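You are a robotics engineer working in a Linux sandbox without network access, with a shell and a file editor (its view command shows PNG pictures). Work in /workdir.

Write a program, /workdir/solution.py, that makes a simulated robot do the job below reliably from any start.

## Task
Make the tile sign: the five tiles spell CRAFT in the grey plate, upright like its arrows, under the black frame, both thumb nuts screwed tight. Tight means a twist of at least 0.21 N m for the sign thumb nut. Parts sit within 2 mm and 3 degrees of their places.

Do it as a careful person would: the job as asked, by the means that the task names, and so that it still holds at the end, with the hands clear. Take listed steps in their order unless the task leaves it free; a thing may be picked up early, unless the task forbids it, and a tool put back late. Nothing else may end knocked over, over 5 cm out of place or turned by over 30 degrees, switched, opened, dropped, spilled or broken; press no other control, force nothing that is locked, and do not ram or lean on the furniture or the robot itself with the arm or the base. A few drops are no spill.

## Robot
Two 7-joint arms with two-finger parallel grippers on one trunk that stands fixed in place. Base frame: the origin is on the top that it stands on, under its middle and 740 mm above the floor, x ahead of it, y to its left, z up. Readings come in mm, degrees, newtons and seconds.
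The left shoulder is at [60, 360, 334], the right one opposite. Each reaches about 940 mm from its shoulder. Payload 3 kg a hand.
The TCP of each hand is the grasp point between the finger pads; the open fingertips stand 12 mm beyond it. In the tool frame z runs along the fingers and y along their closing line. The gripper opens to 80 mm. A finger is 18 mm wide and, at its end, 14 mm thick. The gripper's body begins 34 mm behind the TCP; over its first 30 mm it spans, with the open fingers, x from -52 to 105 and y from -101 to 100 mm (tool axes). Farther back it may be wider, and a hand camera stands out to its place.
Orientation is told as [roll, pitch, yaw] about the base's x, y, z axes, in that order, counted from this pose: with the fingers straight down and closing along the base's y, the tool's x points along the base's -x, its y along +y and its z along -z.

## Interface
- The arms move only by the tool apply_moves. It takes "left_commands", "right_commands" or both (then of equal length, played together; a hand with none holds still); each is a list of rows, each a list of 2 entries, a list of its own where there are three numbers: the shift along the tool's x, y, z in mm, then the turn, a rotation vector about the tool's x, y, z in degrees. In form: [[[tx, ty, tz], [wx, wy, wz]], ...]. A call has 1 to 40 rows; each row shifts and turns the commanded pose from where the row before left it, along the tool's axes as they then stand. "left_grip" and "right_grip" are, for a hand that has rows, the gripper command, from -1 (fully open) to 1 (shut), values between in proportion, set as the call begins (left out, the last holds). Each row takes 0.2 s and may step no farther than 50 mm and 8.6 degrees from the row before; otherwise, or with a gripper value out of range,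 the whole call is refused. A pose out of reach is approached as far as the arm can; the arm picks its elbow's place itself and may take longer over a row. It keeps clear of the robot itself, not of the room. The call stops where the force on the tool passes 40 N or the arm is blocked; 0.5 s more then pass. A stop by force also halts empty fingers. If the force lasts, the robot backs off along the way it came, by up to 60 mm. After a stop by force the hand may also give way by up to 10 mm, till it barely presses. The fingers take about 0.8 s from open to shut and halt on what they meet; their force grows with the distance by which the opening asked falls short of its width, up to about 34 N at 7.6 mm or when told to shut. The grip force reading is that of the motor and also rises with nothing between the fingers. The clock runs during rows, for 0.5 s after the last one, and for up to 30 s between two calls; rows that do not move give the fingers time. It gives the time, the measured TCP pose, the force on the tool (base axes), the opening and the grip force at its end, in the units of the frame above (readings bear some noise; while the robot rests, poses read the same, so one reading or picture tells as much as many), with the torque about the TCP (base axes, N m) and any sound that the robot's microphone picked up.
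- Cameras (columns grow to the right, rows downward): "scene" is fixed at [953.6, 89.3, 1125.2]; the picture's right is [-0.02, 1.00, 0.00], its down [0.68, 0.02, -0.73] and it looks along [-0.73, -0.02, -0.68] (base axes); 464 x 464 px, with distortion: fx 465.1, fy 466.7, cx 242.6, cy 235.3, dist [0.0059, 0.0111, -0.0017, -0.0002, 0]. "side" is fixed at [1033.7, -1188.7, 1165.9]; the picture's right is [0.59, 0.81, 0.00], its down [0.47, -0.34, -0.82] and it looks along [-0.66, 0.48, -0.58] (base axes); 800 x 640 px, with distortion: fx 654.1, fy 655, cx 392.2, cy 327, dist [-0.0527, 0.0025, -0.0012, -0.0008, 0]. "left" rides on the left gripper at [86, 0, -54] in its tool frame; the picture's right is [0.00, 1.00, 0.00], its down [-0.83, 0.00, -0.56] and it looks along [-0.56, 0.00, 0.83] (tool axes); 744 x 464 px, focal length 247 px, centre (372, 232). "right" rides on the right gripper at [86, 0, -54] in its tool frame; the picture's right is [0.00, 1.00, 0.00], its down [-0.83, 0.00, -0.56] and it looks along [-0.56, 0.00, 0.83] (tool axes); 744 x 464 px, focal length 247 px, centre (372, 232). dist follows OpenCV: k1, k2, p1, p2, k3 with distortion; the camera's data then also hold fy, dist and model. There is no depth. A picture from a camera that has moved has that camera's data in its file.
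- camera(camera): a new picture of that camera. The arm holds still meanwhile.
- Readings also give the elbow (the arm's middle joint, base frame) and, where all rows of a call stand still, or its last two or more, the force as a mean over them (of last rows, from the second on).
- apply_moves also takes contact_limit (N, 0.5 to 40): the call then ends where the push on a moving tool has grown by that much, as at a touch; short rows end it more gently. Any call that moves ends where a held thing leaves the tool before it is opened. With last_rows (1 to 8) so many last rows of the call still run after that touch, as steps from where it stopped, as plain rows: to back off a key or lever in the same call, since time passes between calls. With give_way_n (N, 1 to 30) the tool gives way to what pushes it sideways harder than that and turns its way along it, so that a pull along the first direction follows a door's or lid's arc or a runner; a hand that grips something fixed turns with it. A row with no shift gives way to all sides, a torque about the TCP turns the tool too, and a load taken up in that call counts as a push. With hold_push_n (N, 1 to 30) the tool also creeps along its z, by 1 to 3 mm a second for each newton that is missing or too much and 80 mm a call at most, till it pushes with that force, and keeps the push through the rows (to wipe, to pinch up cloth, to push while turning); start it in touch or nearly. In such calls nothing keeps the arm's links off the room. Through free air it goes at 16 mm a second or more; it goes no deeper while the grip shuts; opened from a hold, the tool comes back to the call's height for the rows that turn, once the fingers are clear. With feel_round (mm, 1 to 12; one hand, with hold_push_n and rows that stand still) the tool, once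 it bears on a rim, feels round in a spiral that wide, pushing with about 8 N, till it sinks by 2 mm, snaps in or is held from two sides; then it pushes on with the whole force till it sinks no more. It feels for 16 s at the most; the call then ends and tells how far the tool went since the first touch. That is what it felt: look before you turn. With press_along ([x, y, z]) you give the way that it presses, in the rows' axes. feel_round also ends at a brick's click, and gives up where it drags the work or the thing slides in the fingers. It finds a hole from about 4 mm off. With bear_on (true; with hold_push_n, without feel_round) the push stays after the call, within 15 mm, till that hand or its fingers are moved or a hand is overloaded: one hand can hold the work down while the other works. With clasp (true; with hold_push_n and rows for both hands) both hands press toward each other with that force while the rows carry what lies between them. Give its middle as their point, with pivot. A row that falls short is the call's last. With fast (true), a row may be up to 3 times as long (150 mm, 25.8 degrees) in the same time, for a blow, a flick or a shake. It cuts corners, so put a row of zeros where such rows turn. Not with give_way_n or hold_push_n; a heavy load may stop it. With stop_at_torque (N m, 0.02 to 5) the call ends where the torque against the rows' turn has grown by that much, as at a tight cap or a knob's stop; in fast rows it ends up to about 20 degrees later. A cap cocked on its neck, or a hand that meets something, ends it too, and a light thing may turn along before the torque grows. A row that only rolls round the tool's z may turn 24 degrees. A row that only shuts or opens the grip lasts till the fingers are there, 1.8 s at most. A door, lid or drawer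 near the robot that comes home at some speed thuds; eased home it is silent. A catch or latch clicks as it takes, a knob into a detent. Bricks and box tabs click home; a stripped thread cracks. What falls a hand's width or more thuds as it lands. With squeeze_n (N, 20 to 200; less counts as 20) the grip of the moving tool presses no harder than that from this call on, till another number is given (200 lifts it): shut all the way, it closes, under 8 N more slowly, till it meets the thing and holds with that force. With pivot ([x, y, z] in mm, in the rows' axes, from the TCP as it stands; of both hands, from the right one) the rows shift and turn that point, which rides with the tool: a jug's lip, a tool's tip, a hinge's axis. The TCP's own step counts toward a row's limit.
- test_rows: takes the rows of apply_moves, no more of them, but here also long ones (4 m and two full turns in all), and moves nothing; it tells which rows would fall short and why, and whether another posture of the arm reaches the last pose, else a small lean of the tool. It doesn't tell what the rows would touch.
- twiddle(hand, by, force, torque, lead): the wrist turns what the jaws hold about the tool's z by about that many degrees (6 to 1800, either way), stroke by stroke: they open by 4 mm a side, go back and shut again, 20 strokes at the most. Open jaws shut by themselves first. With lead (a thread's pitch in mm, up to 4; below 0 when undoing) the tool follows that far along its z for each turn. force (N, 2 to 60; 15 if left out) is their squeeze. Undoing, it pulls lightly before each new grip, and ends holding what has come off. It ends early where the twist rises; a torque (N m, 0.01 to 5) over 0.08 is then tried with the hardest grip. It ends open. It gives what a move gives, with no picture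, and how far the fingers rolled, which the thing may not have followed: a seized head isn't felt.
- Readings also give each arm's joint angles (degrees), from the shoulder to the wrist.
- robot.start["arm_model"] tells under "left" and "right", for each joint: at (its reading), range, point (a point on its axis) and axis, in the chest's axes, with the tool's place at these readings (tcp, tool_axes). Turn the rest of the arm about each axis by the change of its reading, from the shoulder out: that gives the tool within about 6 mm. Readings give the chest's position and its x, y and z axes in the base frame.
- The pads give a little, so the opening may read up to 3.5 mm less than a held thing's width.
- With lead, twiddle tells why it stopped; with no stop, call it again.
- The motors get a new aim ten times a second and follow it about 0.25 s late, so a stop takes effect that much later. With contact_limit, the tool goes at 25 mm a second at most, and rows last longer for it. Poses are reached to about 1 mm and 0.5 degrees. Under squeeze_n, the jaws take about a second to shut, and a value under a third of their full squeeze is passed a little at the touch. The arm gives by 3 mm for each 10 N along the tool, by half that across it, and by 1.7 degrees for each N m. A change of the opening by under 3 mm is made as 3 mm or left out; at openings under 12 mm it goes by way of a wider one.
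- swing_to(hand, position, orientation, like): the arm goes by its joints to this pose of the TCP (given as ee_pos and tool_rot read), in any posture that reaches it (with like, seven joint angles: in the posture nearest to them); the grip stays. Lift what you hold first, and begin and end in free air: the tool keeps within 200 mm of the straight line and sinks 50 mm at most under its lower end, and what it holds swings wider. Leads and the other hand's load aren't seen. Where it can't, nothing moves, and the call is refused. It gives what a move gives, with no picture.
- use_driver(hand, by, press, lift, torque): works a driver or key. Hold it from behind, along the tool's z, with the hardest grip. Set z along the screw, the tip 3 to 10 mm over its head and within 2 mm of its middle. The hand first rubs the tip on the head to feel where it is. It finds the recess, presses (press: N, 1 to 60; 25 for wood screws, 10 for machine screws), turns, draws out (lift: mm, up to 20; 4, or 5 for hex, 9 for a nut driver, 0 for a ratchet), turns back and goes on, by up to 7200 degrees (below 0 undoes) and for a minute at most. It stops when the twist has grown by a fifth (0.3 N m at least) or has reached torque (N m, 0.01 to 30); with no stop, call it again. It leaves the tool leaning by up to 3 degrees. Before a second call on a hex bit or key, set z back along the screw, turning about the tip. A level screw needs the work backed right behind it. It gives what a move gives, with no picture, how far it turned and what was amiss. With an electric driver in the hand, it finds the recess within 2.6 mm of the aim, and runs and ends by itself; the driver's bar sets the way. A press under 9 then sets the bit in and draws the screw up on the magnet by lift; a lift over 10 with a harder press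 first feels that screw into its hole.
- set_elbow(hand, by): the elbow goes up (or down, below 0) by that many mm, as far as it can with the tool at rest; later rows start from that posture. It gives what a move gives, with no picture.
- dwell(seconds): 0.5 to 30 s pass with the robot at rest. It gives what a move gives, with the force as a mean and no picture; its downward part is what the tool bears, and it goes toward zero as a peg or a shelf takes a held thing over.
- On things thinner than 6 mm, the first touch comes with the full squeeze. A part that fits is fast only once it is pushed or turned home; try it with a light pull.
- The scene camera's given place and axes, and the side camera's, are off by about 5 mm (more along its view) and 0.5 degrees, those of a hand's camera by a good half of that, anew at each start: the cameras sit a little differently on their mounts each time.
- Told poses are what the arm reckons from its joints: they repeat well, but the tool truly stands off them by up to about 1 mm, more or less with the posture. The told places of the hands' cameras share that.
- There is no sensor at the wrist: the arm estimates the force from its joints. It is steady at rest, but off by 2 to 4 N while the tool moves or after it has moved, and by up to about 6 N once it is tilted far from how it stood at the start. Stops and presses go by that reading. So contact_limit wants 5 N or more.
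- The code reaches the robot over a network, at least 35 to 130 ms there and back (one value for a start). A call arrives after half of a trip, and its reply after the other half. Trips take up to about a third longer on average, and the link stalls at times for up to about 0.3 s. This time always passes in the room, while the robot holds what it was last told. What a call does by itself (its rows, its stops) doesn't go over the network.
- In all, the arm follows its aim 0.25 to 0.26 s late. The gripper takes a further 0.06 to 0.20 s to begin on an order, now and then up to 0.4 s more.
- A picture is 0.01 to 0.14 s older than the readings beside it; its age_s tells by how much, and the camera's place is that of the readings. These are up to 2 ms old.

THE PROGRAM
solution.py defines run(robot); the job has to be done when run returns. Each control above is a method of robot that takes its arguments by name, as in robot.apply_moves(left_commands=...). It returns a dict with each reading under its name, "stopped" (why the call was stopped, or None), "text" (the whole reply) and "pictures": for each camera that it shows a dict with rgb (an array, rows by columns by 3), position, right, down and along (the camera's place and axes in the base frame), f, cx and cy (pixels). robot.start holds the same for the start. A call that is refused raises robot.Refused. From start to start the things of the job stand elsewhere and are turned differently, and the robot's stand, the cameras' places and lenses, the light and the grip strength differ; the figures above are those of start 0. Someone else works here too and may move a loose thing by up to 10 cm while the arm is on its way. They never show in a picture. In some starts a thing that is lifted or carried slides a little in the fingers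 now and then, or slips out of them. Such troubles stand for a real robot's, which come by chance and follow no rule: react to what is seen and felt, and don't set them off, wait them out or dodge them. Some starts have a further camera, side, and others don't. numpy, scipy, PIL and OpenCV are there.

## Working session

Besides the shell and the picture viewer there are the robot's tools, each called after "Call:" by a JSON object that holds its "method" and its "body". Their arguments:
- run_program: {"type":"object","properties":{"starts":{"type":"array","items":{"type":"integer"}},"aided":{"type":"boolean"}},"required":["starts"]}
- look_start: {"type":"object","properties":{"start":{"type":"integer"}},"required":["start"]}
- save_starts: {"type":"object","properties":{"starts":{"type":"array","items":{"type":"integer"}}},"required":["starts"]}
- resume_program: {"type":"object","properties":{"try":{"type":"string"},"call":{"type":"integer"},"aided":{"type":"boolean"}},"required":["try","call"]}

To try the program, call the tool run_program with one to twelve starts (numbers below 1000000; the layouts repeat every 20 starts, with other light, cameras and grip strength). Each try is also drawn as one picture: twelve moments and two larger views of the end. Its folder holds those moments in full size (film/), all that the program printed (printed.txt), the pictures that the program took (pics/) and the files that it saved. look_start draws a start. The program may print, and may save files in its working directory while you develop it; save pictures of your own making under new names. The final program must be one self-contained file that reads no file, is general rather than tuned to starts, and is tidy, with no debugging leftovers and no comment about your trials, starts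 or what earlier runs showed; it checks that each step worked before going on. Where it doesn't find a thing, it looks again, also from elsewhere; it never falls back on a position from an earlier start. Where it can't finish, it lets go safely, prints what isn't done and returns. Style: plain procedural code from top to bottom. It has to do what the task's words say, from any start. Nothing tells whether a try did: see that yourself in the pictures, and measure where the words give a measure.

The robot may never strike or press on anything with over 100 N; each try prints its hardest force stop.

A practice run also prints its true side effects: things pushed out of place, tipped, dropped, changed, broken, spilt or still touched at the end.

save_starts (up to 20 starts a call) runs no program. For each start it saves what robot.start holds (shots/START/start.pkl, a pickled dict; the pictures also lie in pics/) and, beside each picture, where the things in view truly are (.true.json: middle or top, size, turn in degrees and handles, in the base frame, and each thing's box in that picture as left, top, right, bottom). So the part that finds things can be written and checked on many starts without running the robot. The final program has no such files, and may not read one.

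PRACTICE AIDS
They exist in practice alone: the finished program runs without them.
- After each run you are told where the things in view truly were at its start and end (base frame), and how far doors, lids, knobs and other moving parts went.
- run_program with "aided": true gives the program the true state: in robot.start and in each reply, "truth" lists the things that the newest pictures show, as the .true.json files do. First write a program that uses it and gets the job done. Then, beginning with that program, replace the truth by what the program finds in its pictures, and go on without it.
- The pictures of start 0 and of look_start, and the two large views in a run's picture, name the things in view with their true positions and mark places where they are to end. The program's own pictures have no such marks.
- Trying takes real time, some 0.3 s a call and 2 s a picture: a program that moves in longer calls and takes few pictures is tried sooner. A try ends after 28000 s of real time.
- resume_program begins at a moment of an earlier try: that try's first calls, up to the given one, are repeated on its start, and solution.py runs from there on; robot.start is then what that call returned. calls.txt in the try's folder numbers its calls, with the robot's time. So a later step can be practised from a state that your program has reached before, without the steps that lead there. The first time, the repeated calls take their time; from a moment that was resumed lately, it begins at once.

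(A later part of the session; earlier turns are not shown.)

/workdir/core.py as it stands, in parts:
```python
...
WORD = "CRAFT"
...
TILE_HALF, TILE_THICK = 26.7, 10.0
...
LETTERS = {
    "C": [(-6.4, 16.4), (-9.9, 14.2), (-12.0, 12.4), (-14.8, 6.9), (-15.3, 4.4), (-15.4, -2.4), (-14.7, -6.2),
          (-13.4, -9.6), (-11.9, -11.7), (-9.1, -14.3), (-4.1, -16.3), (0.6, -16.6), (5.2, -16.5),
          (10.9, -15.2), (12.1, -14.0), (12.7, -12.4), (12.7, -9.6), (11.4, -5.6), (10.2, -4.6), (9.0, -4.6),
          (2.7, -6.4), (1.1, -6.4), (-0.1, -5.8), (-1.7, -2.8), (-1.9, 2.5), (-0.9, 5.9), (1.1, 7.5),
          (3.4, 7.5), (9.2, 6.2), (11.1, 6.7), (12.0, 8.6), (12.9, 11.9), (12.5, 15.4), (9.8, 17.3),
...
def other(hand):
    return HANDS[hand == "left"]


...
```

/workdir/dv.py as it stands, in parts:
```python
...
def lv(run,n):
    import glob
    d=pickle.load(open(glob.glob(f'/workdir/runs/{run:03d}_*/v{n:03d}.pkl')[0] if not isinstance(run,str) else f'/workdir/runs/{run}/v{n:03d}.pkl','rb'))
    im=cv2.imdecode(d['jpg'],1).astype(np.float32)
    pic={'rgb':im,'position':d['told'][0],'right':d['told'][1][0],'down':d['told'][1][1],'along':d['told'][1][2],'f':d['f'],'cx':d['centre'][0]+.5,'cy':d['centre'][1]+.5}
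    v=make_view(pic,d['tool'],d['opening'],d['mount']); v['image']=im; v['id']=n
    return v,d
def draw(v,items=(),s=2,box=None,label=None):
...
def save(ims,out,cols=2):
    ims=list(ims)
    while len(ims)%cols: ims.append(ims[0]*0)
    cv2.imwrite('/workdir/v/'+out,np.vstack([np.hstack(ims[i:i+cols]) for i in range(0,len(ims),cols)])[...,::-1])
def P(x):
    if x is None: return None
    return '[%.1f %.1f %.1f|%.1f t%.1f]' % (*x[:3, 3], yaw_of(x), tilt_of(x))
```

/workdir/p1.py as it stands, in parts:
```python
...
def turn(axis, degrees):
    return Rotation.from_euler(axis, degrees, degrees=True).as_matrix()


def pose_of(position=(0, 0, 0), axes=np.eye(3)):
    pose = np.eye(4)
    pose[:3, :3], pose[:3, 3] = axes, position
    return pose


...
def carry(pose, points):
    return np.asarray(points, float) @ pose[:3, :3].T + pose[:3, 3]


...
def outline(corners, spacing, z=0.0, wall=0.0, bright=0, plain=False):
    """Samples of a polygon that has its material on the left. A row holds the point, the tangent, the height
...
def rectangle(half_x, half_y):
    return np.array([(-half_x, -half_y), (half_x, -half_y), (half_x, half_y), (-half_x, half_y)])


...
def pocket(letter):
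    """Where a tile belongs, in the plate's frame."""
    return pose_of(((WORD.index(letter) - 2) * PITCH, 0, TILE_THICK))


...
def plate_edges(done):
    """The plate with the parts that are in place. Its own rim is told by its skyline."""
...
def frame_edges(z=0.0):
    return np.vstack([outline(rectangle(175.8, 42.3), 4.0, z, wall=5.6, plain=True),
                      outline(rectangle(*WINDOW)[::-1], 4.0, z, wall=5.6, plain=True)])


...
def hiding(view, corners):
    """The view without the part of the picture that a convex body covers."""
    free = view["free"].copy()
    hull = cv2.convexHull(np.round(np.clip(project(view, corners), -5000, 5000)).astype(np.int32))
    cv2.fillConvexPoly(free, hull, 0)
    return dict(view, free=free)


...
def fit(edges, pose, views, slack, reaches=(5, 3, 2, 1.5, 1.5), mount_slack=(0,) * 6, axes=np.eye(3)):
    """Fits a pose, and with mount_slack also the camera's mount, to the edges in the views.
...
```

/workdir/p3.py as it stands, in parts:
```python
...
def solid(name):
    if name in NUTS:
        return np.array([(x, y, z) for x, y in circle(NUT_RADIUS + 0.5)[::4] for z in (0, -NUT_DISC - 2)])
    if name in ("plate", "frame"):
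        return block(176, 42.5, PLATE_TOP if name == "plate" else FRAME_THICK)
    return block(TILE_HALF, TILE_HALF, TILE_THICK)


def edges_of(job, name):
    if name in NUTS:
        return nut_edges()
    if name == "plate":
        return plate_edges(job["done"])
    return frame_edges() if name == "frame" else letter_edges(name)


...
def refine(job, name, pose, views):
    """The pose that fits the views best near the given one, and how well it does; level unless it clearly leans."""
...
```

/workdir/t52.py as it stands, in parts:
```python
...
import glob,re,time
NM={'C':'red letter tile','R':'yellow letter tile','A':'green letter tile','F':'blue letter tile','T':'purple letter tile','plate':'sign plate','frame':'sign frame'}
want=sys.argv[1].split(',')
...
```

```bash
cd /workdir && cat > t53.py <<'E'
from dv import *
ims=[]
for r,n,fr in (('030_start6',188,1),('030_start1',189,0),('030_start1',215,0),('030_start1',296,1),('030_start6',207,0),('030_start1',315,0)):
    v,d=lv(r,n); job=d['job']; h=d['hand']
    tr=[x for x in d['truth'] if x['name']=='sign plate'][0]
    print([(x['centre'],x['yaw'],x['tilt']) for x in d['truth'] if x['name'] in('sign plate','sign frame')])
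    if job['held'][other(h)]: v=hiding(v,carry(job['aim'][other(h)]@np.linalg.inv(job['grasp'][other(h)]),solid('frame')))
    if fr: job['done'].append('frame')
    p0=pose_of((*tr['centre'][:2],11),turn('z',tr['yaw']))
    p,share=refine(job,'plate',p0,[v]); print(r,n,P(p0),P(p),share, P(job['where']['plate']))
    ims.append(draw(v,[(edges_of(job,'plate'),p)],1))
save(ims,'a.png',2)
E
python3 t53.py
```

```text
[([435.0, 12.0, 19.0], 100.0, 0), ([434.0, 13.0, 24.0], 100.0, 0)]
030_start6 188 [435.0 12.0 11.0|100.0 t0.0] [435.7 12.6 11.0|100.5 t0.1] 0.5306122448979592 [433.8 11.9 11.1|100.4 t0.0]
[([387.0, -65.0, 19.0], 92.0, 0), ([234.0, -89.0, 61.0], 93.0, 0)]
030_start1 189 [387.0 -65.0 11.0|92.0 t0.0] [387.5 -76.9 11.0|91.8 t0.0] 0.40540540540540543 [387.2 -64.9 10.9|91.8 t0.0]
[([387.0, -65.0, 19.0], 92.0, 0), ([234.0, -89.0, 61.0], 93.0, 0)]
030_start1 215 [387.0 -65.0 11.0|92.0 t0.0] [387.4 -77.2 11.0|91.8 t0.0] 0.4166666666666667 [386.8 -63.7 10.9|91.8 t0.0]
[([387.0, -65.0, 19.0], 92.0, 0), ([389.0, -65.0, 33.0], 92.0, 4)]
030_start1 296 [387.0 -65.0 11.0|92.0 t0.0] [386.1 -64.7 11.0|91.1 t0.0] 0.1867007672634271 [387.8 -63.9 11.0|92.1 t0.0]
[([435.0, 13.0, 19.0], 100.0, 0), ([435.0, 13.0, 56.0], 100.0, 0)]
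030_start6 207 [435.0 13.0 11.0|100.0 t0.0] [433.9 12.8 11.0|100.5 t0.0] 0.0 [433.8 11.9 11.1|100.4 t0.0]
[([387.0, -65.0, 19.0], 92.0, 0), ([388.0, -64.0, 56.0], 92.0, 0)]
030_start1 315 [387.0 -65.0 11.0|92.0 t0.0] [386.3 -65.0 11.0|91.5 t0.0] 0.0 [387.8 -63.9 11.0|92.1 t0.0]
```

View /workdir/v/a.png

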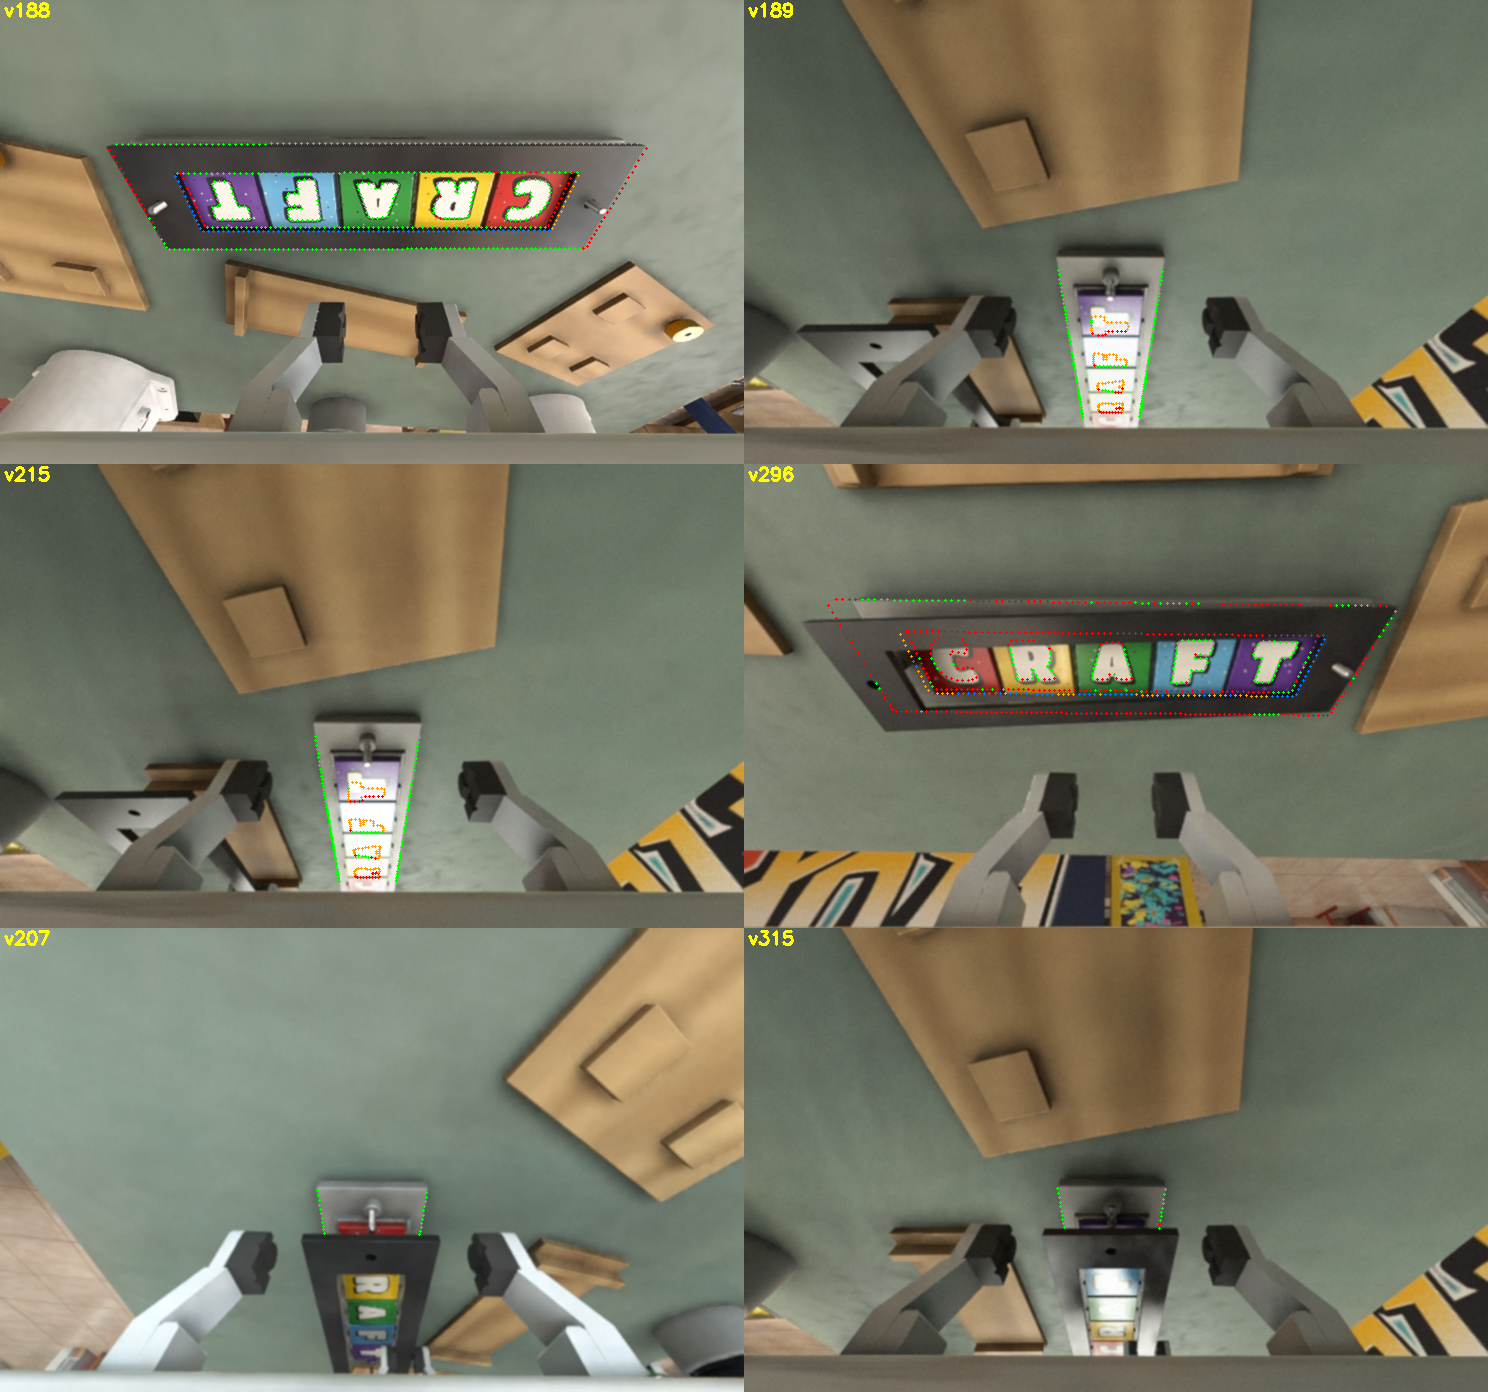

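```bash
cd /workdir && ./lg 030_start1 230 | awk '/v252 = True/{f=1} /v296/{f=0} f' | grep -v '^ *fit' | sed 's/ q \[[^]]*\]//' | cut -c1-215; cat > t54.py <<'E'
from dv import *
import glob,re
# residuals of frame ends in check_frame views
for rd in sorted(glob.glob('runs/02[689]*')+glob.glob('runs/030*')):
    r=rd[5:]
    ls=open(rd+'/printed.txt').read().split('\n')
    for i,l in enumerate(ls):
        if l.strip().startswith('check_frame'):
            m=[re.match(r' *spot  frame v(\d+).*= P\[(\S+) (\S+) (\S+)\|(\S+) t(\S+)\]',x) for x in ls[i-4:i]]
            m=[x for x in m if x]
            if not m: continue
            m=m[-1]; v,d=lv(r,int(m[1])); job=d['job']
            p,share=refine(job,'frame',pose_of([float(m[k]) for k in (2,3,4)],turn('z',float(m[5]))),[v])
            pl=job['where']['plate']
            e=np.vstack([outline(LETTERS[L]+pocket(L)[:2,3],2.0,z=10,bright=1) for L in WORD])
            q,_,s2,c2=fit(e,pl,[v],(6,6,3,0,0,3))
            job['done'].append('frame'); q3,s3=refine(job,'plate',pl,[v])
            print(r,m[1],'frame',P(p),'%.2f'%share,'letters',P(q),'%.2f'%s2,'both',P(q3),'%.2f'%s3,'f',v['f'],v['mount'])
            break
E
python3 t54.py
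```

```text
  see_plate  v252 = True P[387.5 -64.6 11.0|92.0 t0.0]
  #254 294s r apply T[420.3 -63.7 66.3|91.9 t0.1] w17.8 F [0.0, -0.4, -0.6] M0.26 G38  
  see_frame_in_hand  right = True T[-0.2 -32.6 7.3|-0.1 t0.2]P[387.7 -64.7 58.9|92.0 t0.2][([387.0, -65.0, 19.0], 92.0, 0), ([387.0, -65.0, 56.0], 92.0, 0)]
   #256 295s r apply T[420.8 -63.7 63.5|93.4 t0.2] w17.8 F [-0.6, 0.9, 0.1] M0.21 G37  
   #257 296s r apply T[420.3 -63.6 59.3|92.0 t0.2] w17.8 F [0.1, 1.2, 0.4] M0.15 G37  
  line_up  right T[420.2 -63.6 59.3|91.9 t0.2] 0.50 = None 
  see_frame_in_hand  right = True T[-0.2 -33.1 7.5|-0.0 t0.3]P[387.2 -64.6 51.8|92.0 t0.1][([387.0, -65.0, 19.0], 92.0, 0), ([387.0, -65.0, 50.0], 92.0, 0)]
   #259 298s r apply T[420.4 -63.6 58.9|93.5 t0.2] w17.8 F [-1.1, 0.5, 0.2] M0.07 G37  
   #260 298s r apply T[420.3 -63.6 55.4|92.2 t0.3] w17.8 F [-1.4, 0.6, 0.9] M0.12 G36  
   #261 299s r apply T[421.4 -64.0 59.0|93.2 t0.3] w17.8 F [-0.3, 0.4, 0.4] M0.12 G37  
   #262 300s r apply T[420.8 -63.2 55.0|91.8 t0.4] w17.8 F [-0.5, 0.1, 1.0] M-0.04 G37  
   #263 301s r apply T[420.8 -63.4 58.8|93.3 t0.4] w17.8 F [-0.4, 1.1, -1.6] M0.00 G37  
   #264 302s r apply T[420.8 -63.3 55.0|92.0 t0.4] w17.8 F [-1.0, -0.5, 0.4] M0.14 G37  
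  line_up  right T[420.7 -63.6 55.0|92.0 t0.3] 0.13 = None 
   #265 303s r apply T[420.7 -63.4 46.6|92.0 t0.4] w17.8 F [-0.3, 0.4, 1.0] M0.12 G37  
  sink  right 46.53 = 0.07 
  see_frame_in_hand  right = True T[-0.8 -34.1 10.4|0.5 t1.7]P[386.7 -63.2 36.1|91.5 t1.4][([387.0, -65.0, 19.0], 92.0, 0), ([387.0, -65.0, 37.0], 92.0, 0)]
  #268 305s r apply T[421.5 -106.9 66.1|92.0 t0.1] w17.8 F [-0.7, 1.6, -1.4] M0.05 G37  
  #269 306s l apply T[381.4 106.3 100.8|-88.1 t0.2] w79.9 F [0.3, -0.6, 1.1] M0.26 G0  
  #271 307s l apply T[380.2 150.2 100.7|-88.1 t0.2] w79.9 F [0.2, -1.4, 0.8] M0.23 G0  
  see_plate  v272 = True P[387.8 -63.9 11.0|92.1 t0.0]
  #274 309s r apply T[421.9 -63.9 65.8|92.8 t1.8] w17.8 F [0.0, 0.4, -0.6] M0.03 G37  
  see_frame_in_hand  right = True T[0.0 -34.0 10.2|0.5 t1.3]P[388.0 -65.4 55.5|92.3 t0.5][([387.0, -65.0, 19.0], 92.0, 0), ([389.0, -66.0, 56.0], 93.0, 2)]
   #276 310s r apply T[422.2 -62.8 65.8|93.7 t1.4] w17.8 F [-0.4, -0.6, -0.4] M0.05 G36  
   #277 311s r apply T[422.3 -62.5 62.2|92.7 t1.4] w17.8 F [-0.4, 0.8, 0.1] M-0.02 G37  
   #278 312s r apply T[421.3 -62.9 66.3|93.7 t1.4] w17.8 F [-0.2, 1.0, -2.1] M-0.11 G37  
   #279 313s r apply T[421.7 -62.6 62.1|92.4 t1.3] w17.8 F [-0.5, 1.0, 0.2] M0.21 G37  
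  line_up  right T[421.8 -62.7 62.2|92.5 t1.3] 0.50 = None 
  see_frame_in_hand  right = True T[0.3 -34.1 10.2|0.5 t1.1]P[387.6 -64.1 51.8|91.9 t0.2][([387.0, -65.0, 19.0], 92.0, 0), ([388.0, -65.0, 52.0], 92.0, 1)]
   #281 314s r apply T[421.7 -62.7 61.7|93.9 t1.3] w17.8 F [-0.2, 1.4, 0.3] M0.22 G37  
   #282 315s r apply T[421.8 -63.1 57.7|92.5 t1.1] w17.8 F [0.3, 0.9, 1.6] M0.04 G37  
   #283 316s r apply T[422.9 -62.6 61.8|94.0 t1.1] w17.8 F [-2.0, 1.0, -1.4] M0.09 G37  
   #284 317s r apply T[421.8 -62.2 57.7|92.7 t1.1] w17.8 F [-1.3, -0.8, 0.7] M0.17 G37  
   #285 318s r apply T[421.9 -62.3 61.5|93.7 t1.1] w17.8 F [-1.7, 1.7, -1.4] M0.03 G37  
   #286 318s r apply T[421.5 -62.5 57.7|92.6 t1.1] w17.8 F [0.1, 1.4, 0.5] M0.22 G37  
  line_up  right T[421.9 -62.4 57.7|92.5 t1.1] 0.13 = None 
   #287 320s r apply T[421.8 -62.5 49.1|92.7 t1.1] w17.8 F [-0.7, 0.9, 1.8] M0.16 G37  
  sink  right 49.17 = -0.07 
  see_frame_in_hand  right = True T[3.4 -34.2 10.3|0.4 t1.9]P[387.8 -67.2 38.5|92.3 t0.8][([387.0, -65.0, 19.0], 92.0, 0), ([388.0, -64.0, 39.0], 93.0, 1)]
   #289 322s r apply T[422.1 -62.6 42.2|92.5 t1.4] w17.8 F [-0.4, 1.1, 1.6] M0.22 G38  STOP row 5 (right hand): touch was asked; the commanded pose now l
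  sink  right 36.99 8 = 5.21 
  #290 323s r apply T[422.1 -62.6 42.2|92.5 t1.4] w29.8 F [-0.3, 0.8, 1.6] M0.23 G0  
  #291 324s r apply T[421.6 -62.1 72.2|92.5 t1.4] w29.8 F [-0.9, 0.7, -0.2] M0.09 G0  
 lay_frame  = True 
  #292 325s l apply T[380.0 150.3 134.8|-88.1 t0.3] w79.9 F [-0.2, 0.4, -0.1] M0.15 G0  
  #293 327s l swing T[429.3 389.9 539.9|-0.0 t0.2] w79.9 F [0.6, -0.2, 0.0] M0.18 G0  
  #294 328s r apply T[421.2 -62.3 134.7|92.5 t1.2] w29.8 F [-0.4, 1.7, 0.4] M0.24 G0  
  #295 331s r swing T[387.8 -64.1 134.8|1.9 t0.0] w29.8 F [0.8, 0.5, 0.7] M0.01 G0  
026_start1 208 frame [387.4 -65.6 26.7|91.4 t0.0] 0.91 letters [387.9 -65.1 10.7|91.4 t0.0] 0.89 both [387.3 -65.3 10.8|91.4 t0.1] 0.87 f 247.1 [ 0.61 -0.75  5.15  0.14  0.08 -0.16]
028_start0 299 frame [344.6 44.6 26.8|90.1 t0.0] 0.83 letters [344.1 45.3 10.5|90.2 t0.0] 0.98 both [344.6 45.1 10.8|90.2 t0.1] 0.86 f 247.1 [ 0.23  2.63  4.81 -0.05 -0.23 -0.28]
028_start4 201 frame [252.0 23.9 26.8|95.4 t0.0] 0.88 letters [252.3 23.6 10.5|-84.6 t0.0] 0.90 both [252.0 23.8 10.9|-84.6 t0.0] 0.91 f 247.1 [ 0.18  1.05 -3.24  0.16  0.03 -0.13]
029_start10 229 frame [405.7 122.0 26.7|91.6 t0.0] 0.93 letters [405.5 121.4 10.9|91.7 t0.0] 0.75 both [405.8 121.6 10.9|91.6 t0.0] 0.71 f 247.1 [ 1.16 -1.24 -4.48 -0.17  0.21 -0.  ]
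029_start11 285 frame [402.3 74.9 26.9|97.5 t0.0] 0.93 letters [401.9 74.1 10.5|97.6 t0.0] 0.84 both [402.3 74.5 10.9|97.5 t0.1] 0.75 f 247.1 [-0.71  0.83  0.14 -0.03  0.35 -0.23]
029_start15 185 frame [241.4 -68.1 26.8|97.4 t0.0] 0.88 letters [241.2 -68.7 10.7|97.5 t0.0] 0.92 both [241.5 -68.4 10.8|97.4 t0.1] 0.87 f 247.1 [-2.32  0.32 -2.5   0.17  0.15 -0.1 ]
029_start18 496 frame [264.6 -58.7 26.9|90.9 t0.0] 0.94 letters [264.2 -57.9 10.6|-89.0 t0.0] 0.99 both [264.6 -58.4 10.8|-89.1 t0.1] 0.82 f 247.1 [ 0.26 -2.56  0.42  0.18  0.09 -0.09]
029_start19 316 frame [390.7 -80.2 27.0|93.4 t0.0] 0.82 letters [390.4 -79.6 11.2|93.3 t0.0] 0.87 both [390.6 -79.7 11.0|93.3 t0.1] 0.86 f 247.1 [-1.39 -2.09  4.92 -0.18  0.11  0.15]
029_start2 223 frame [262.2 40.7 26.8|87.2 t0.0] 0.91 letters [262.1 41.3 10.8|-92.6 t0.0] 1.00 both [262.2 41.0 10.8|-92.7 t0.1] 0.90 f 247.1 [-2.35  0.67  3.26 -0.15  0.26  0.03]
029_start7 242 frame [404.7 64.6 27.0|82.6 t0.0] 0.85 letters [403.9 64.9 11.3|82.6 t0.0] 0.76 both [404.7 64.5 11.0|82.6 t0.0] 0.78 f 247.1 [ 1.14  0.39  0.99 -0.36  0.11 -0.19]
029_start9 223 frame [400.4 36.9 26.7|87.2 t0.0] 0.75 letters [400.2 37.2 10.7|87.3 t0.0] 0.90 both [400.3 37.0 10.7|87.2 t0.0] 0.79 f 247.1 [-2.37 -1.05  3.09 -0.35  0.07 -0.02]
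030_start1 233 frame [388.2 -108.3 27.0|91.8 t0.0] 0.97 letters [388.4 -110.6 8.4|-88.1 t0.0] 0.22 both [388.2 -108.4 11.0|-88.2 t0.0] 0.51 f 247.1 [ 0.68 -0.51  5.35  0.08  0.02 -0.04]
030_start12 232 frame [399.0 126.1 26.7|86.0 t0.0] 0.91 letters [399.1 125.5 10.8|86.1 t0.0] 0.99 both [399.0 125.8 10.7|86.0 t0.0] 0.87 f 247.1 [-0.28 -0.34 -1.83  0.21 -0.07  0.02]
030_start15 196 frame [240.3 -69.7 27.1|97.9 t0.0] 0.88 letters [239.4 -69.1 10.7|97.9 t0.0] 0.99 both [240.2 -69.5 11.0|97.9 t0.0] 0.81 f 247.1 [-2.6   0.82 -2.5   0.13  0.06  0.09]
030_start18 208 frame [264.6 -57.6 27.0|90.7 t0.0] 0.92 letters [264.2 -56.8 10.9|-89.3 t0.0] 0.92 both [264.5 -57.1 10.9|-89.3 t0.1] 0.78 f 247.1 [ 0.43 -2.78  0.31  0.22  0.13 -0.32]
030_start3 210 frame [252.5 -18.8 26.5|91.5 t0.0] 0.96 letters [252.2 -16.8 8.4|92.4 t0.0] 0.24 both [252.6 -18.7 10.6|91.5 t0.0] 0.53 f 247.1 [-0.32 -1.87 -3.59  0.04  0.3   0.1 ]
030_start5 211 frame [247.7 30.0 26.8|88.4 t0.0] 0.95 letters [246.8 30.8 10.8|-91.7 t0.0] 0.99 both [247.8 30.4 10.8|-91.5 t0.1] 0.84 f 247.1 [ 0.34  0.85  1.73  0.11 -0.36  0.24]
030_start6 188 frame [435.3 13.8 26.7|100.5 t0.0] 0.98 letters [435.6 12.4 10.9|100.6 t0.0] 0.93 both [435.7 12.6 11.0|100.5 t0.1] 0.53 f 247.1 [-3.41  0.19 -2.19 -0.13  0.2   0.16]
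030_start8 196 frame [252.2 -73.9 26.7|84.0 t0.0] 0.96 letters [251.8 -75.0 11.0|-96.0 t0.0] 1.00 both [252.2 -74.8 10.9|-96.0 t0.1] 0.74 f 247.1 [ 1.01 -0.66  3.4   0.13  0.23 -0.29]
```

```bash
cd /workdir && cat > t55.py <<'E'
# plate views by kind, with model variants
from dv import *
import glob,re
def views(kind):
    for rd in sorted(glob.glob('runs/02[689]*')+glob.glob('runs/03*')):
        r=rd[5:]; k=0
        for l in open(rd+'/printed.txt'):
            m=re.match(r' *see_plate  v(\d+) =',l)
            if not m: continue
            v,d=lv(r,int(m[1])); job=d['job']; h=d['hand']
            tr=[x for x in d['truth'] if x['name']=='sign plate']
            if not tr: continue
            tr=tr[0]
            fr=[x for x in d['truth'] if x['name']=='sign frame']
            kd='watch' if job['held'][other(h)] else 'framed' if 'frame' in job['done'] else 'tile' if len(job['done'])<5 else 'check'
            if kd!=kind: continue
            if kd=='watch':
                if fr and np.linalg.norm(np.array(fr[0]['centre'][:2])-tr['centre'][:2])<30: continue
                v=hiding(v,carry(job['aim'][other(h)]@np.linalg.inv(job['grasp'][other(h)]),solid('frame')))
            if job['held'][h]: v=hiding(v,carry(v['tool']@np.linalg.inv(job['grasp'][h]),solid(job['held'][h])))
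            elif kd=='framed':
                for x in d['truth']:
                    if 'nut' in x['name'] and x['centre'][2]>30 and np.linalg.norm(v['tool'][:2,3]-x['centre'][:2])<20:
                        v=hiding(v,carry(pose_of(np.add(x['centre'],(0,0,7.5))),solid('first nut')))
            k+=1
            if k>(3 if kd=='watch' else 12): break
            yield r,v,d,pose_of((*tr['centre'][:2],11),turn('z',tr['yaw']))
def pfit(e,p,v): 
    q,_,s,c=fit(e,p,[v],(6,6,0.15,0.05,0.05,3),(7,4,2,1.5,1.5)); return q,s,c
letters=lambda sp=4.0: np.vstack([outline(LETTERS[L]+pocket(L)[:2,3],sp,z=10,bright=1) for L in WORD])
if __name__=='__main__':
  M={'union':plate_edges(list(WORD)+['frame']),'frame':frame_edges(16),'letters':letters(2.0)}
  S={k:[] for k in M}
  for r,v,d,t in views('framed'):
    o=[]
    for k,e in M.items():
        q,s,c=pfit(e,t,v); er=(np.linalg.inv(t)@q); end=np.sign((np.linalg.inv(t)@v['tool'])[0,3]); ee=carry(er,(end*160,0,0))-(end*160,0,0)
        o.append('%s %.2f %3d (%4.1f %4.1f)'%(k,s,c,*ee[:2])); S[k].append(s*(c>=12))
    print(r,v['id'],'z%.0f'%v['tool'][2,3],*o,sep=' | ') if len(sys.argv)>1 else 0
  for k in S: print(k,np.histogram(S[k],[0,.3,.5,.56,.6,.7,.8,1.01])[0])
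  print('best',np.histogram(np.max(list(S.values()),0),[0,.3,.5,.56,.6,.7,.8,1.01])[0])
E
python3 t55.py 1 | awk 'NR%3==0 || /^[a-z]/'
```

```text
026_start1 | 230 | z210 | union 0.79 106 ( 1.0  1.6) | frame 0.53  35 ( 0.6  1.7) | letters 0.98 126 ( 1.3  1.3)
028_start0 | 415 | z78 | union 0.89  80 ( 0.2  1.3) | frame 0.99  28 ( 0.1  1.3) | letters 1.00  96 ( 0.3  1.4)
028_start0 | 439 | z211 | union 0.77 121 ( 0.2  0.3) | frame 0.79  52 (-0.2  0.1) | letters 0.96 114 ( 0.3  1.6)
028_start4 | 221 | z79 | union 0.82  55 (-0.1  1.3) | frame 0.96  26 (-0.1  1.3) | letters 0.78  65 (-0.0  1.8)
028_start4 | 298 | z78 | union 0.81  58 ( 0.7 -0.6) | frame 0.74  20 ( 0.8 -0.5) | letters 0.74  63 ( 0.7 -0.8)
029_start10 | 245 | z78 | union 0.78 104 ( 0.9 -1.5) | frame 0.75  59 ( 0.9 -1.6) | letters 0.87  99 ( 0.4 -1.1)
029_start10 | 310 | z78 | union 0.73 104 ( 0.5  0.0) | frame 0.84  54 ( 1.3  0.1) | letters 0.99 138 ( 0.5 -0.0)
029_start11 | 300 | z78 | union 0.71 101 ( 1.7 -0.4) | frame 0.72  59 ( 1.8 -0.3) | letters 0.98 145 ( 1.0  0.0)
029_start11 | 351 | z78 | union 0.47  32 ( 0.2  0.1) | frame 0.43  12 ( 1.7  0.1) | letters 0.91  77 ( 0.2  0.6)
029_start11 | 377 | z80 | union 0.72  47 ( 0.1 -0.8) | frame 0.70  16 ( 0.7 -0.8) | letters 0.99  80 ( 0.2 -1.1)
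029_start15 | 208 | z81 | union 0.54  34 (-0.3 -1.1) | frame 0.87  20 ( 0.3 -1.2) | letters 0.78  64 (-0.4 -0.7)
029_start15 | 243 | z78 | union 0.70  47 ( 1.5 -1.1) | frame 0.84  27 ( 1.6 -1.1) | letters 0.96  71 ( 0.6 -0.8)
029_start15 | 266 | z211 | union 0.81 112 ( 1.2  3.4) | frame 0.82  40 ( 1.5  3.5) | letters 1.00 146 ( 1.3  1.8)
029_start15 | 429 | z79 | union 0.74  46 ( 0.2  0.1) | frame 0.88  24 ( 0.6  0.0) | letters 0.98  52 ( 0.1 -1.3)
029_start18 | 537 | z80 | union 0.64  54 (-0.2  0.4) | frame 0.66  19 ( 0.9  0.4) | letters 0.84  84 (-0.3  0.2)
029_start19 | 379 | z78 | union 0.90  87 ( 0.1  1.1) | frame 0.90  27 (-0.1  1.1) | letters 0.94 107 ( 0.1  0.9)
029_start19 | 474 | z82 | union 0.75  55 (-0.6 -2.1) | frame 0.70  16 (-0.8 -2.0) | letters 0.93  74 (-0.9 -0.7)
029_start2 | 259 | z80 | union 0.66  55 (-0.2  1.0) | frame 0.93  26 ( 0.4  1.0) | letters 0.98  93 (-0.4  0.9)
029_start2 | 370 | z78 | union 0.51  51 ( 0.0  0.3) | frame 0.87  33 ( 0.2  0.5) | letters 0.92  48 ( 0.0 -0.7)
029_start2 | 415 | z78 | union 0.43  27 (-0.2 -0.4) | frame 0.95  25 ( 0.2 -0.4) | letters 0.91  64 (-0.7 -1.5)
029_start7 | 272 | z78 | union 0.62  36 (-0.6 -0.8) | frame 0.88  20 (-0.7 -0.8) | letters 0.78  58 (-0.2  0.3)
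029_start7 | 327 | z79 | union 0.64  43 (-0.8  2.1) | frame 0.71  29 (-1.2  2.2) | letters 1.00  52 (-0.6  1.6)
029_start9 | 239 | z78 | union 0.79 141 (-0.7 -1.0) | frame 0.75  63 (-0.8 -1.0) | letters 0.96 132 (-0.5 -0.9)
029_start9 | 322 | z77 | union 0.60  40 (-0.8 -1.6) | frame 0.63  17 (-0.8 -1.6) | letters 0.61  50 (-0.7 -1.3)
030_start12 | 247 | z78 | union 0.75  70 ( 2.4  0.2) | frame 0.73  39 ( 2.4  0.1) | letters 0.97  67 ( 1.7  0.0)
030_start12 | 314 | z78 | union 0.51  35 ( 2.0  1.1) | frame 0.77  20 ( 2.3  1.1) | letters 0.54  48 ( 1.9 -0.2)
030_start12 | 328 | z81 | union 0.58  42 ( 1.8  0.4) | frame 0.91  21 ( 2.3  0.5) | letters 0.62  63 ( 1.9  0.0)
030_start15 | 219 | z81 | union 0.65  41 (-0.2 -1.1) | frame 0.61  14 (-0.6 -1.1) | letters 0.80  66 (-0.0 -1.3)
030_start15 | 285 | z80 | union 0.82 115 (-0.1  2.1) | frame 0.79  43 (-0.3  2.2) | letters 0.99 145 ( 0.8  1.2)
030_start3 | 274 | z80 | union 0.86  55 ( 0.8  0.5) | frame 0.91  21 ( 1.1  0.4) | letters 0.99  75 ( 0.7  0.8)
030_start3 | 332 | z78 | union 0.41  23 ( 0.1 -1.6) | frame 0.91  33 ( 1.3 -1.6) | letters 0.77  37 ( 0.1 -1.1)
030_start3 | 377 | z79 | union 0.92  99 ( 1.1 -1.8) | frame 0.81  25 ( 1.1 -1.8) | letters 1.00 128 ( 1.2 -0.9)
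030_start5 | 238 | z82 | union 0.56  35 ( 0.0  1.9) | frame 0.74  17 ( 0.6  1.9) | letters 0.95  68 (-0.0  1.3)
030_start5 | 313 | z79 | union 0.82  74 ( 1.4 -0.9) | frame 0.76  22 ( 1.5 -0.9) | letters 0.98  91 ( 1.1  0.4)
030_start8 | 214 | z78 | union 0.64  38 (-0.1  0.1) | frame 0.88  31 (-0.4  0.1) | letters 0.88  46 ( 0.6 -0.5)
030_start8 | 283 | z78 | union 0.65  42 ( 0.5  0.6) | frame 0.70  19 ( 0.0  0.5) | letters 0.92  65 ( 0.5  1.6)
union [ 1  7  8 17 27 24 26]
frame [ 3  1  3  2 13 23 65]
letters [ 3  0  4  2  5 10 86]
best [  1   0   0   1   1   3 104]
```

```bash
cd /workdir && cat > t56.py <<'E'
from t55 import *
rim=outline(rectangle(175.7,42.2),5.0,z=-0.7,wall=0.1)
def tiles(h=TILE_HALF,b=1,w=0.1): return np.vstack([outline(rectangle(h,h)+pocket(L)[:2,3],4.0,z=10,bright=b,wall=w) for L in WORD])
M={'now':np.vstack([rim,letters()]),'+tiles':np.vstack([rim,letters(),tiles()]),'+tiles0':np.vstack([rim,letters(),tiles(b=0)]),
   'wall':np.vstack([outline(rectangle(175.7,42.2),3.0,z=-0.7,wall=10),letters()]),
   'top':np.vstack([outline(rectangle(175.7,42.2),3.0,z=-0.7),letters()])}
S={k:[] for k in M}; ims=[]
for r,v,d,t in views('watch'):
    o=[]
    for k,e in M.items():
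        q,s,c=pfit(e,t,v); er=(np.linalg.inv(t)@q)
        end=np.sign((np.linalg.inv(t)@v['tool'])[0,3])
        o.append('%s %.2f %3d (%4.1f %4.1f)'%(k,s,c,er[0,3]*end,er[1,3])); S[k].append(s*(c>=12))
        if k=='+tiles' and len(ims)<12 and (S['now'][-1]<0.8 or len(S['now'])%5==0): ims.append(draw(v,[(e,q)],2,(272,220,472,430),r[4:]+' %d'%v['id']))
    print(r,v['id'],'z%.0f'%v['tool'][2,3],*o,sep=' | ')
for k in S: print(k,np.histogram(S[k],[0,.3,.5,.56,.6,.7,.8,1.01])[0])
save(ims,'a.png',4)
E
python3 t56.py
```

```text
026_start1 | 190 | z101 | now 0.36   5 ( 0.7  0.3) | +tiles 0.71  45 ( 0.8  0.3) | +tiles0 0.73  46 ( 0.8  0.3) | wall 0.23  10 ( 0.6  0.3) | top 0.77  33 ( 0.6  0.3)
028_start0 | 273 | z101 | now 1.00   6 ( 0.5  1.3) | +tiles 0.87  55 (-0.5  1.3) | +tiles0 0.86  54 (-0.5  1.3) | wall 0.26   9 ( 0.1  1.3) | top 0.97  35 ( 0.0  1.3)
028_start0 | 276 | z146 | now 0.68  32 (-0.2  1.1) | +tiles 0.79  88 (-0.3  1.1) | +tiles0 0.60  69 (-3.1  1.1) | wall 0.52  44 ( 0.3  1.1) | top 0.85  72 ( 0.3  1.1)
028_start18 | 212 | z101 | now 1.00  64 (-0.4  0.6) | +tiles 0.79  94 (-0.2  0.7) | +tiles0 0.79  94 (-0.2  0.7) | wall 0.70  64 (-0.4  0.6) | top 0.98  91 ( 0.5  0.6)
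028_start18 | 242 | z101 | now 0.98  64 (-0.3  0.4) | +tiles 0.81  99 (-0.2  0.5) | +tiles0 0.77  92 (-0.2  0.5) | wall 0.68  63 ( 0.3  0.4) | top 0.90  84 ( 0.5  0.4)
028_start18 | 272 | z101 | now 0.99  64 (-0.3  0.5) | +tiles 0.80  97 (-0.1  0.6) | +tiles0 0.88 105 (-0.1  0.6) | wall 0.68  63 ( 0.2  0.5) | top 0.99  91 ( 0.4  0.5)
028_start4 | 175 | z101 | now 0.70   7 ( 0.1  0.5) | +tiles 0.79  50 (-1.4  0.5) | +tiles0 0.71  45 (-1.4  0.5) | wall 0.79  31 ( 0.1  0.5) | top 0.92  36 (-0.3  0.5)
028_start4 | 180 | z146 | now 0.78  46 (-0.7  0.9) | +tiles 0.82 102 (-0.7  0.9) | +tiles0 0.77  96 (-0.7  0.9) | wall 0.71  70 (-0.7  0.9) | top 0.76  76 (-0.5  0.7)
028_start9 | 215 | z101 | now 0.99  68 ( 0.5 -1.6) | +tiles 0.86 109 ( 0.4 -1.7) | +tiles0 0.87 107 ( 0.4 -1.6) | wall 0.71  68 ( 0.8 -1.6) | top 0.99  96 ( 0.8 -1.6)
028_start9 | 245 | z101 | now 0.99  69 ( 0.5 -1.6) | +tiles 0.86 111 ( 0.6 -1.7) | +tiles0 0.85 105 ( 0.6 -1.7) | wall 0.71  69 ( 0.8 -1.6) | top 0.99  97 ( 0.8 -1.6)
028_start9 | 275 | z101 | now 0.99  67 ( 0.1 -1.3) | +tiles 0.86 107 ( 0.1 -1.4) | +tiles0 0.82 100 ( 0.1 -1.4) | wall 0.71  67 ( 0.6 -1.3) | top 0.99  95 ( 0.6 -1.3)
029_start10 | 205 | z101 | now 0.86  12 ( 0.8 -0.2) | +tiles 0.78  53 (-0.4 -0.2) | +tiles0 0.71  48 (-0.5 -0.2) | wall 0.27  12 ( 0.0 -0.2) | top 0.91  40 ( 0.0 -0.2)
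029_start11 | 245 | z101 | now 1.00  66 (-1.1 -0.5) | +tiles 0.82  88 (-0.8 -0.4) | +tiles0 0.74  79 (-0.9 -0.4) | wall 0.87  82 (-1.3 -0.4) | top 0.88  83 (-0.1 -0.4)
029_start11 | 265 | z101 | now 1.00  66 (-0.9 -0.0) | +tiles 0.84  90 (-0.7  0.0) | +tiles0 0.85  91 (-0.8  0.0) | wall 0.68  64 (-0.1 -0.0) | top 0.98  92 (-0.1 -0.0)
029_start15 | 165 | z101 | now 1.00   2 (-0.7 -0.3) | +tiles 0.94  43 (-1.5 -0.3) | +tiles0 0.93  40 (-1.5 -0.3) | wall 0.37  11 (-0.1 -0.3) | top 1.00  30 (-0.1 -0.3)
029_start15 | 168 | z146 | now 0.74  23 (-0.3 -0.6) | +tiles 0.83  79 (-0.9 -0.6) | +tiles0 0.76  72 (-0.9 -0.6) | wall 0.43  29 ( 0.4 -0.6) | top 0.66  45 ( 0.3 -0.6)
029_start18 | 214 | z101 | now 0.98  64 (-0.9 -0.6) | +tiles 0.78  94 (-0.8 -0.6) | +tiles0 0.78  94 (-0.8 -0.6) | wall 0.86  80 (-1.9 -0.6) | top 0.88  82 ( 0.2 -0.6)
029_start18 | 234 | z101 | now 0.99  64 (-1.0 -0.7) | +tiles 0.80  97 (-0.8 -0.7) | +tiles0 0.79  94 (-0.8 -0.7) | wall 0.70  64 (-1.0 -0.7) | top 0.91  84 (-0.0 -0.7)
029_start18 | 257 | z101 | now 0.99  66 (-1.0 -0.8) | +tiles 0.77  93 (-0.9 -0.8) | +tiles0 0.79  95 (-0.8 -0.8) | wall 0.70  66 (-1.0 -0.8) | top 0.89  84 ( 0.0 -0.8)
029_start19 | 298 | z101 | now 0.71  15 (-1.2  0.9) | +tiles 0.81  63 (-2.2  0.9) | +tiles0 0.81  63 (-2.3  0.9) | wall 0.43  20 (-1.0  0.9) | top 0.88  44 (-1.2  0.9)
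029_start2 | 205 | z102 | now 0.98  65 ( 0.4  0.7) | +tiles 0.77  93 ( 0.5  0.7) | +tiles0 0.91 110 ( 0.5  0.7) | wall 0.69  65 ( 0.7  0.7) | top 0.88  83 ( 1.5  0.7)
029_start7 | 207 | z101 | now 0.99  66 ( 0.5 -0.3) | +tiles 0.77  82 ( 0.6 -0.2) | +tiles0 0.92  98 ( 0.7 -0.2) | wall 0.70  66 ( 0.8 -0.3) | top 0.99  93 ( 0.7 -0.3)
029_start7 | 222 | z101 | now 0.99  65 ( 0.3 -0.5) | +tiles 0.76  81 ( 0.3 -0.3) | +tiles0 0.92  97 ( 0.4 -0.3) | wall 0.74  69 (-1.5 -0.5) | top 0.99  92 ( 0.5 -0.5)
029_start9 | 199 | z101 | now 0.98  67 ( 1.3 -0.2) | +tiles 0.85 108 ( 1.4 -0.3) | +tiles0 0.87 106 ( 1.4 -0.3) | wall 0.71  67 ( 1.2 -0.2) | top 0.99  95 ( 1.2 -0.2)
030_start1 | 189 | z101 | now 0.41  15 (-11.9 -0.1) | +tiles 0.88  57 ( 0.9 -0.1) | +tiles0 0.70  48 (-2.2 -0.1) | wall 0.29  12 ( 0.8 -0.1) | top 0.81  34 ( 0.7 -0.1)
030_start1 | 192 | z146 | now 0.70  30 ( 1.3  0.1) | +tiles 0.80  86 ( 1.0  0.1) | +tiles0 0.62  67 ( 1.0  0.1) | wall 0.51  42 ( 1.0  0.1) | top 0.81  67 ( 1.0  0.1)
030_start1 | 215 | z100 | now 0.42  15 (-12.2  0.0) | +tiles 0.78  45 ( 0.7 -0.0) | +tiles0 0.81  47 ( 0.5 -0.0) | wall 0.18   7 ( 0.8  0.0) | top 0.82  32 ( 0.7  0.0)
030_start12 | 206 | z101 | now 0.99  65 (-0.5  0.6) | +tiles 0.75  80 (-0.3  0.7) | +tiles0 0.79  84 (-0.3  0.7) | wall 0.67  62 ( 0.2  0.6) | top 0.97  90 ( 0.2  0.6)
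030_start15 | 172 | z100 | now 1.00   0 (-0.0 -1.2) | +tiles 0.97  40 (-1.0 -1.2) | +tiles0 0.68  27 (-1.0 -1.2) | wall 0.71  20 ( 0.3 -1.2) | top 1.00  28 ( 0.3 -1.2)
030_start15 | 175 | z146 | now 0.79  22 (-0.2 -1.2) | +tiles 0.89  79 (-0.7 -1.2) | +tiles0 0.67  60 (-0.7 -1.2) | wall 0.65  42 ( 0.3 -1.2) | top 0.92  60 ( 0.3 -1.2)
030_start15 | 179 | z191 | now 0.98  86 (-1.7 -0.9) | +tiles 0.80 144 (-1.8 -0.8) | +tiles0 0.76 118 (-1.8 -0.8) | wall 0.80 103 (-1.6 -1.0) | top 0.98 125 (-1.5 -0.8)
030_start18 | 182 | z101 | now 0.95  63 (-1.5  0.6) | +tiles 0.79  95 (-1.4  0.6) | +tiles0 0.84 102 (-1.5  0.6) | wall 0.86  81 (-2.5  0.7) | top 0.86  81 (-0.4  0.7)
030_start3 | 190 | z101 | now 0.57  21 (-10.8  0.9) | +tiles 0.86  56 ( 1.3  0.9) | +tiles0 0.86  56 ( 1.3  0.9) | wall 0.43  18 ( 1.3  0.9) | top 0.79  33 ( 1.4  0.9)
030_start3 | 229 | z101 | now 0.98  15 ( 1.2  0.8) | +tiles 0.72  15 ( 1.2  0.9) | +tiles0 0.89  15 ( 1.2  0.8) | wall 0.73  32 (-0.0  0.9) | top 0.84  37 ( 0.3  0.7)
030_start5 | 185 | z101 | now 1.00  65 ( 0.9  0.1) | +tiles 0.78  93 ( 1.0  0.1) | +tiles0 0.88 105 ( 0.9  0.1) | wall 0.66  61 ( 1.5  0.2) | top 0.97  90 ( 1.5  0.2)
030_start6 | 170 | z101 | now 0.96  65 (-0.1  1.2) | +tiles 0.75  97 ( 0.1  1.2) | +tiles0 0.78  93 ( 0.1  1.2) | wall 0.68  64 ( 0.6  1.2) | top 0.97  92 ( 0.6  1.2)
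030_start8 | 176 | z101 | now 0.96  63 (-0.6  2.3) | +tiles 0.81  95 (-0.5  2.3) | +tiles0 0.85 100 (-0.5  2.4) | wall 0.69  63 (-0.5  2.4) | top 0.91  83 ( 0.2  2.4)
now [ 5  2  0  1  2  4 23]
+tiles [ 0  0  0  0  0 19 18]
+tiles0 [ 0  0  0  0  5 14 18]
wall [ 6  3  2  0 11 11  4]
top [ 0  0  0  0  1  3 33]
```

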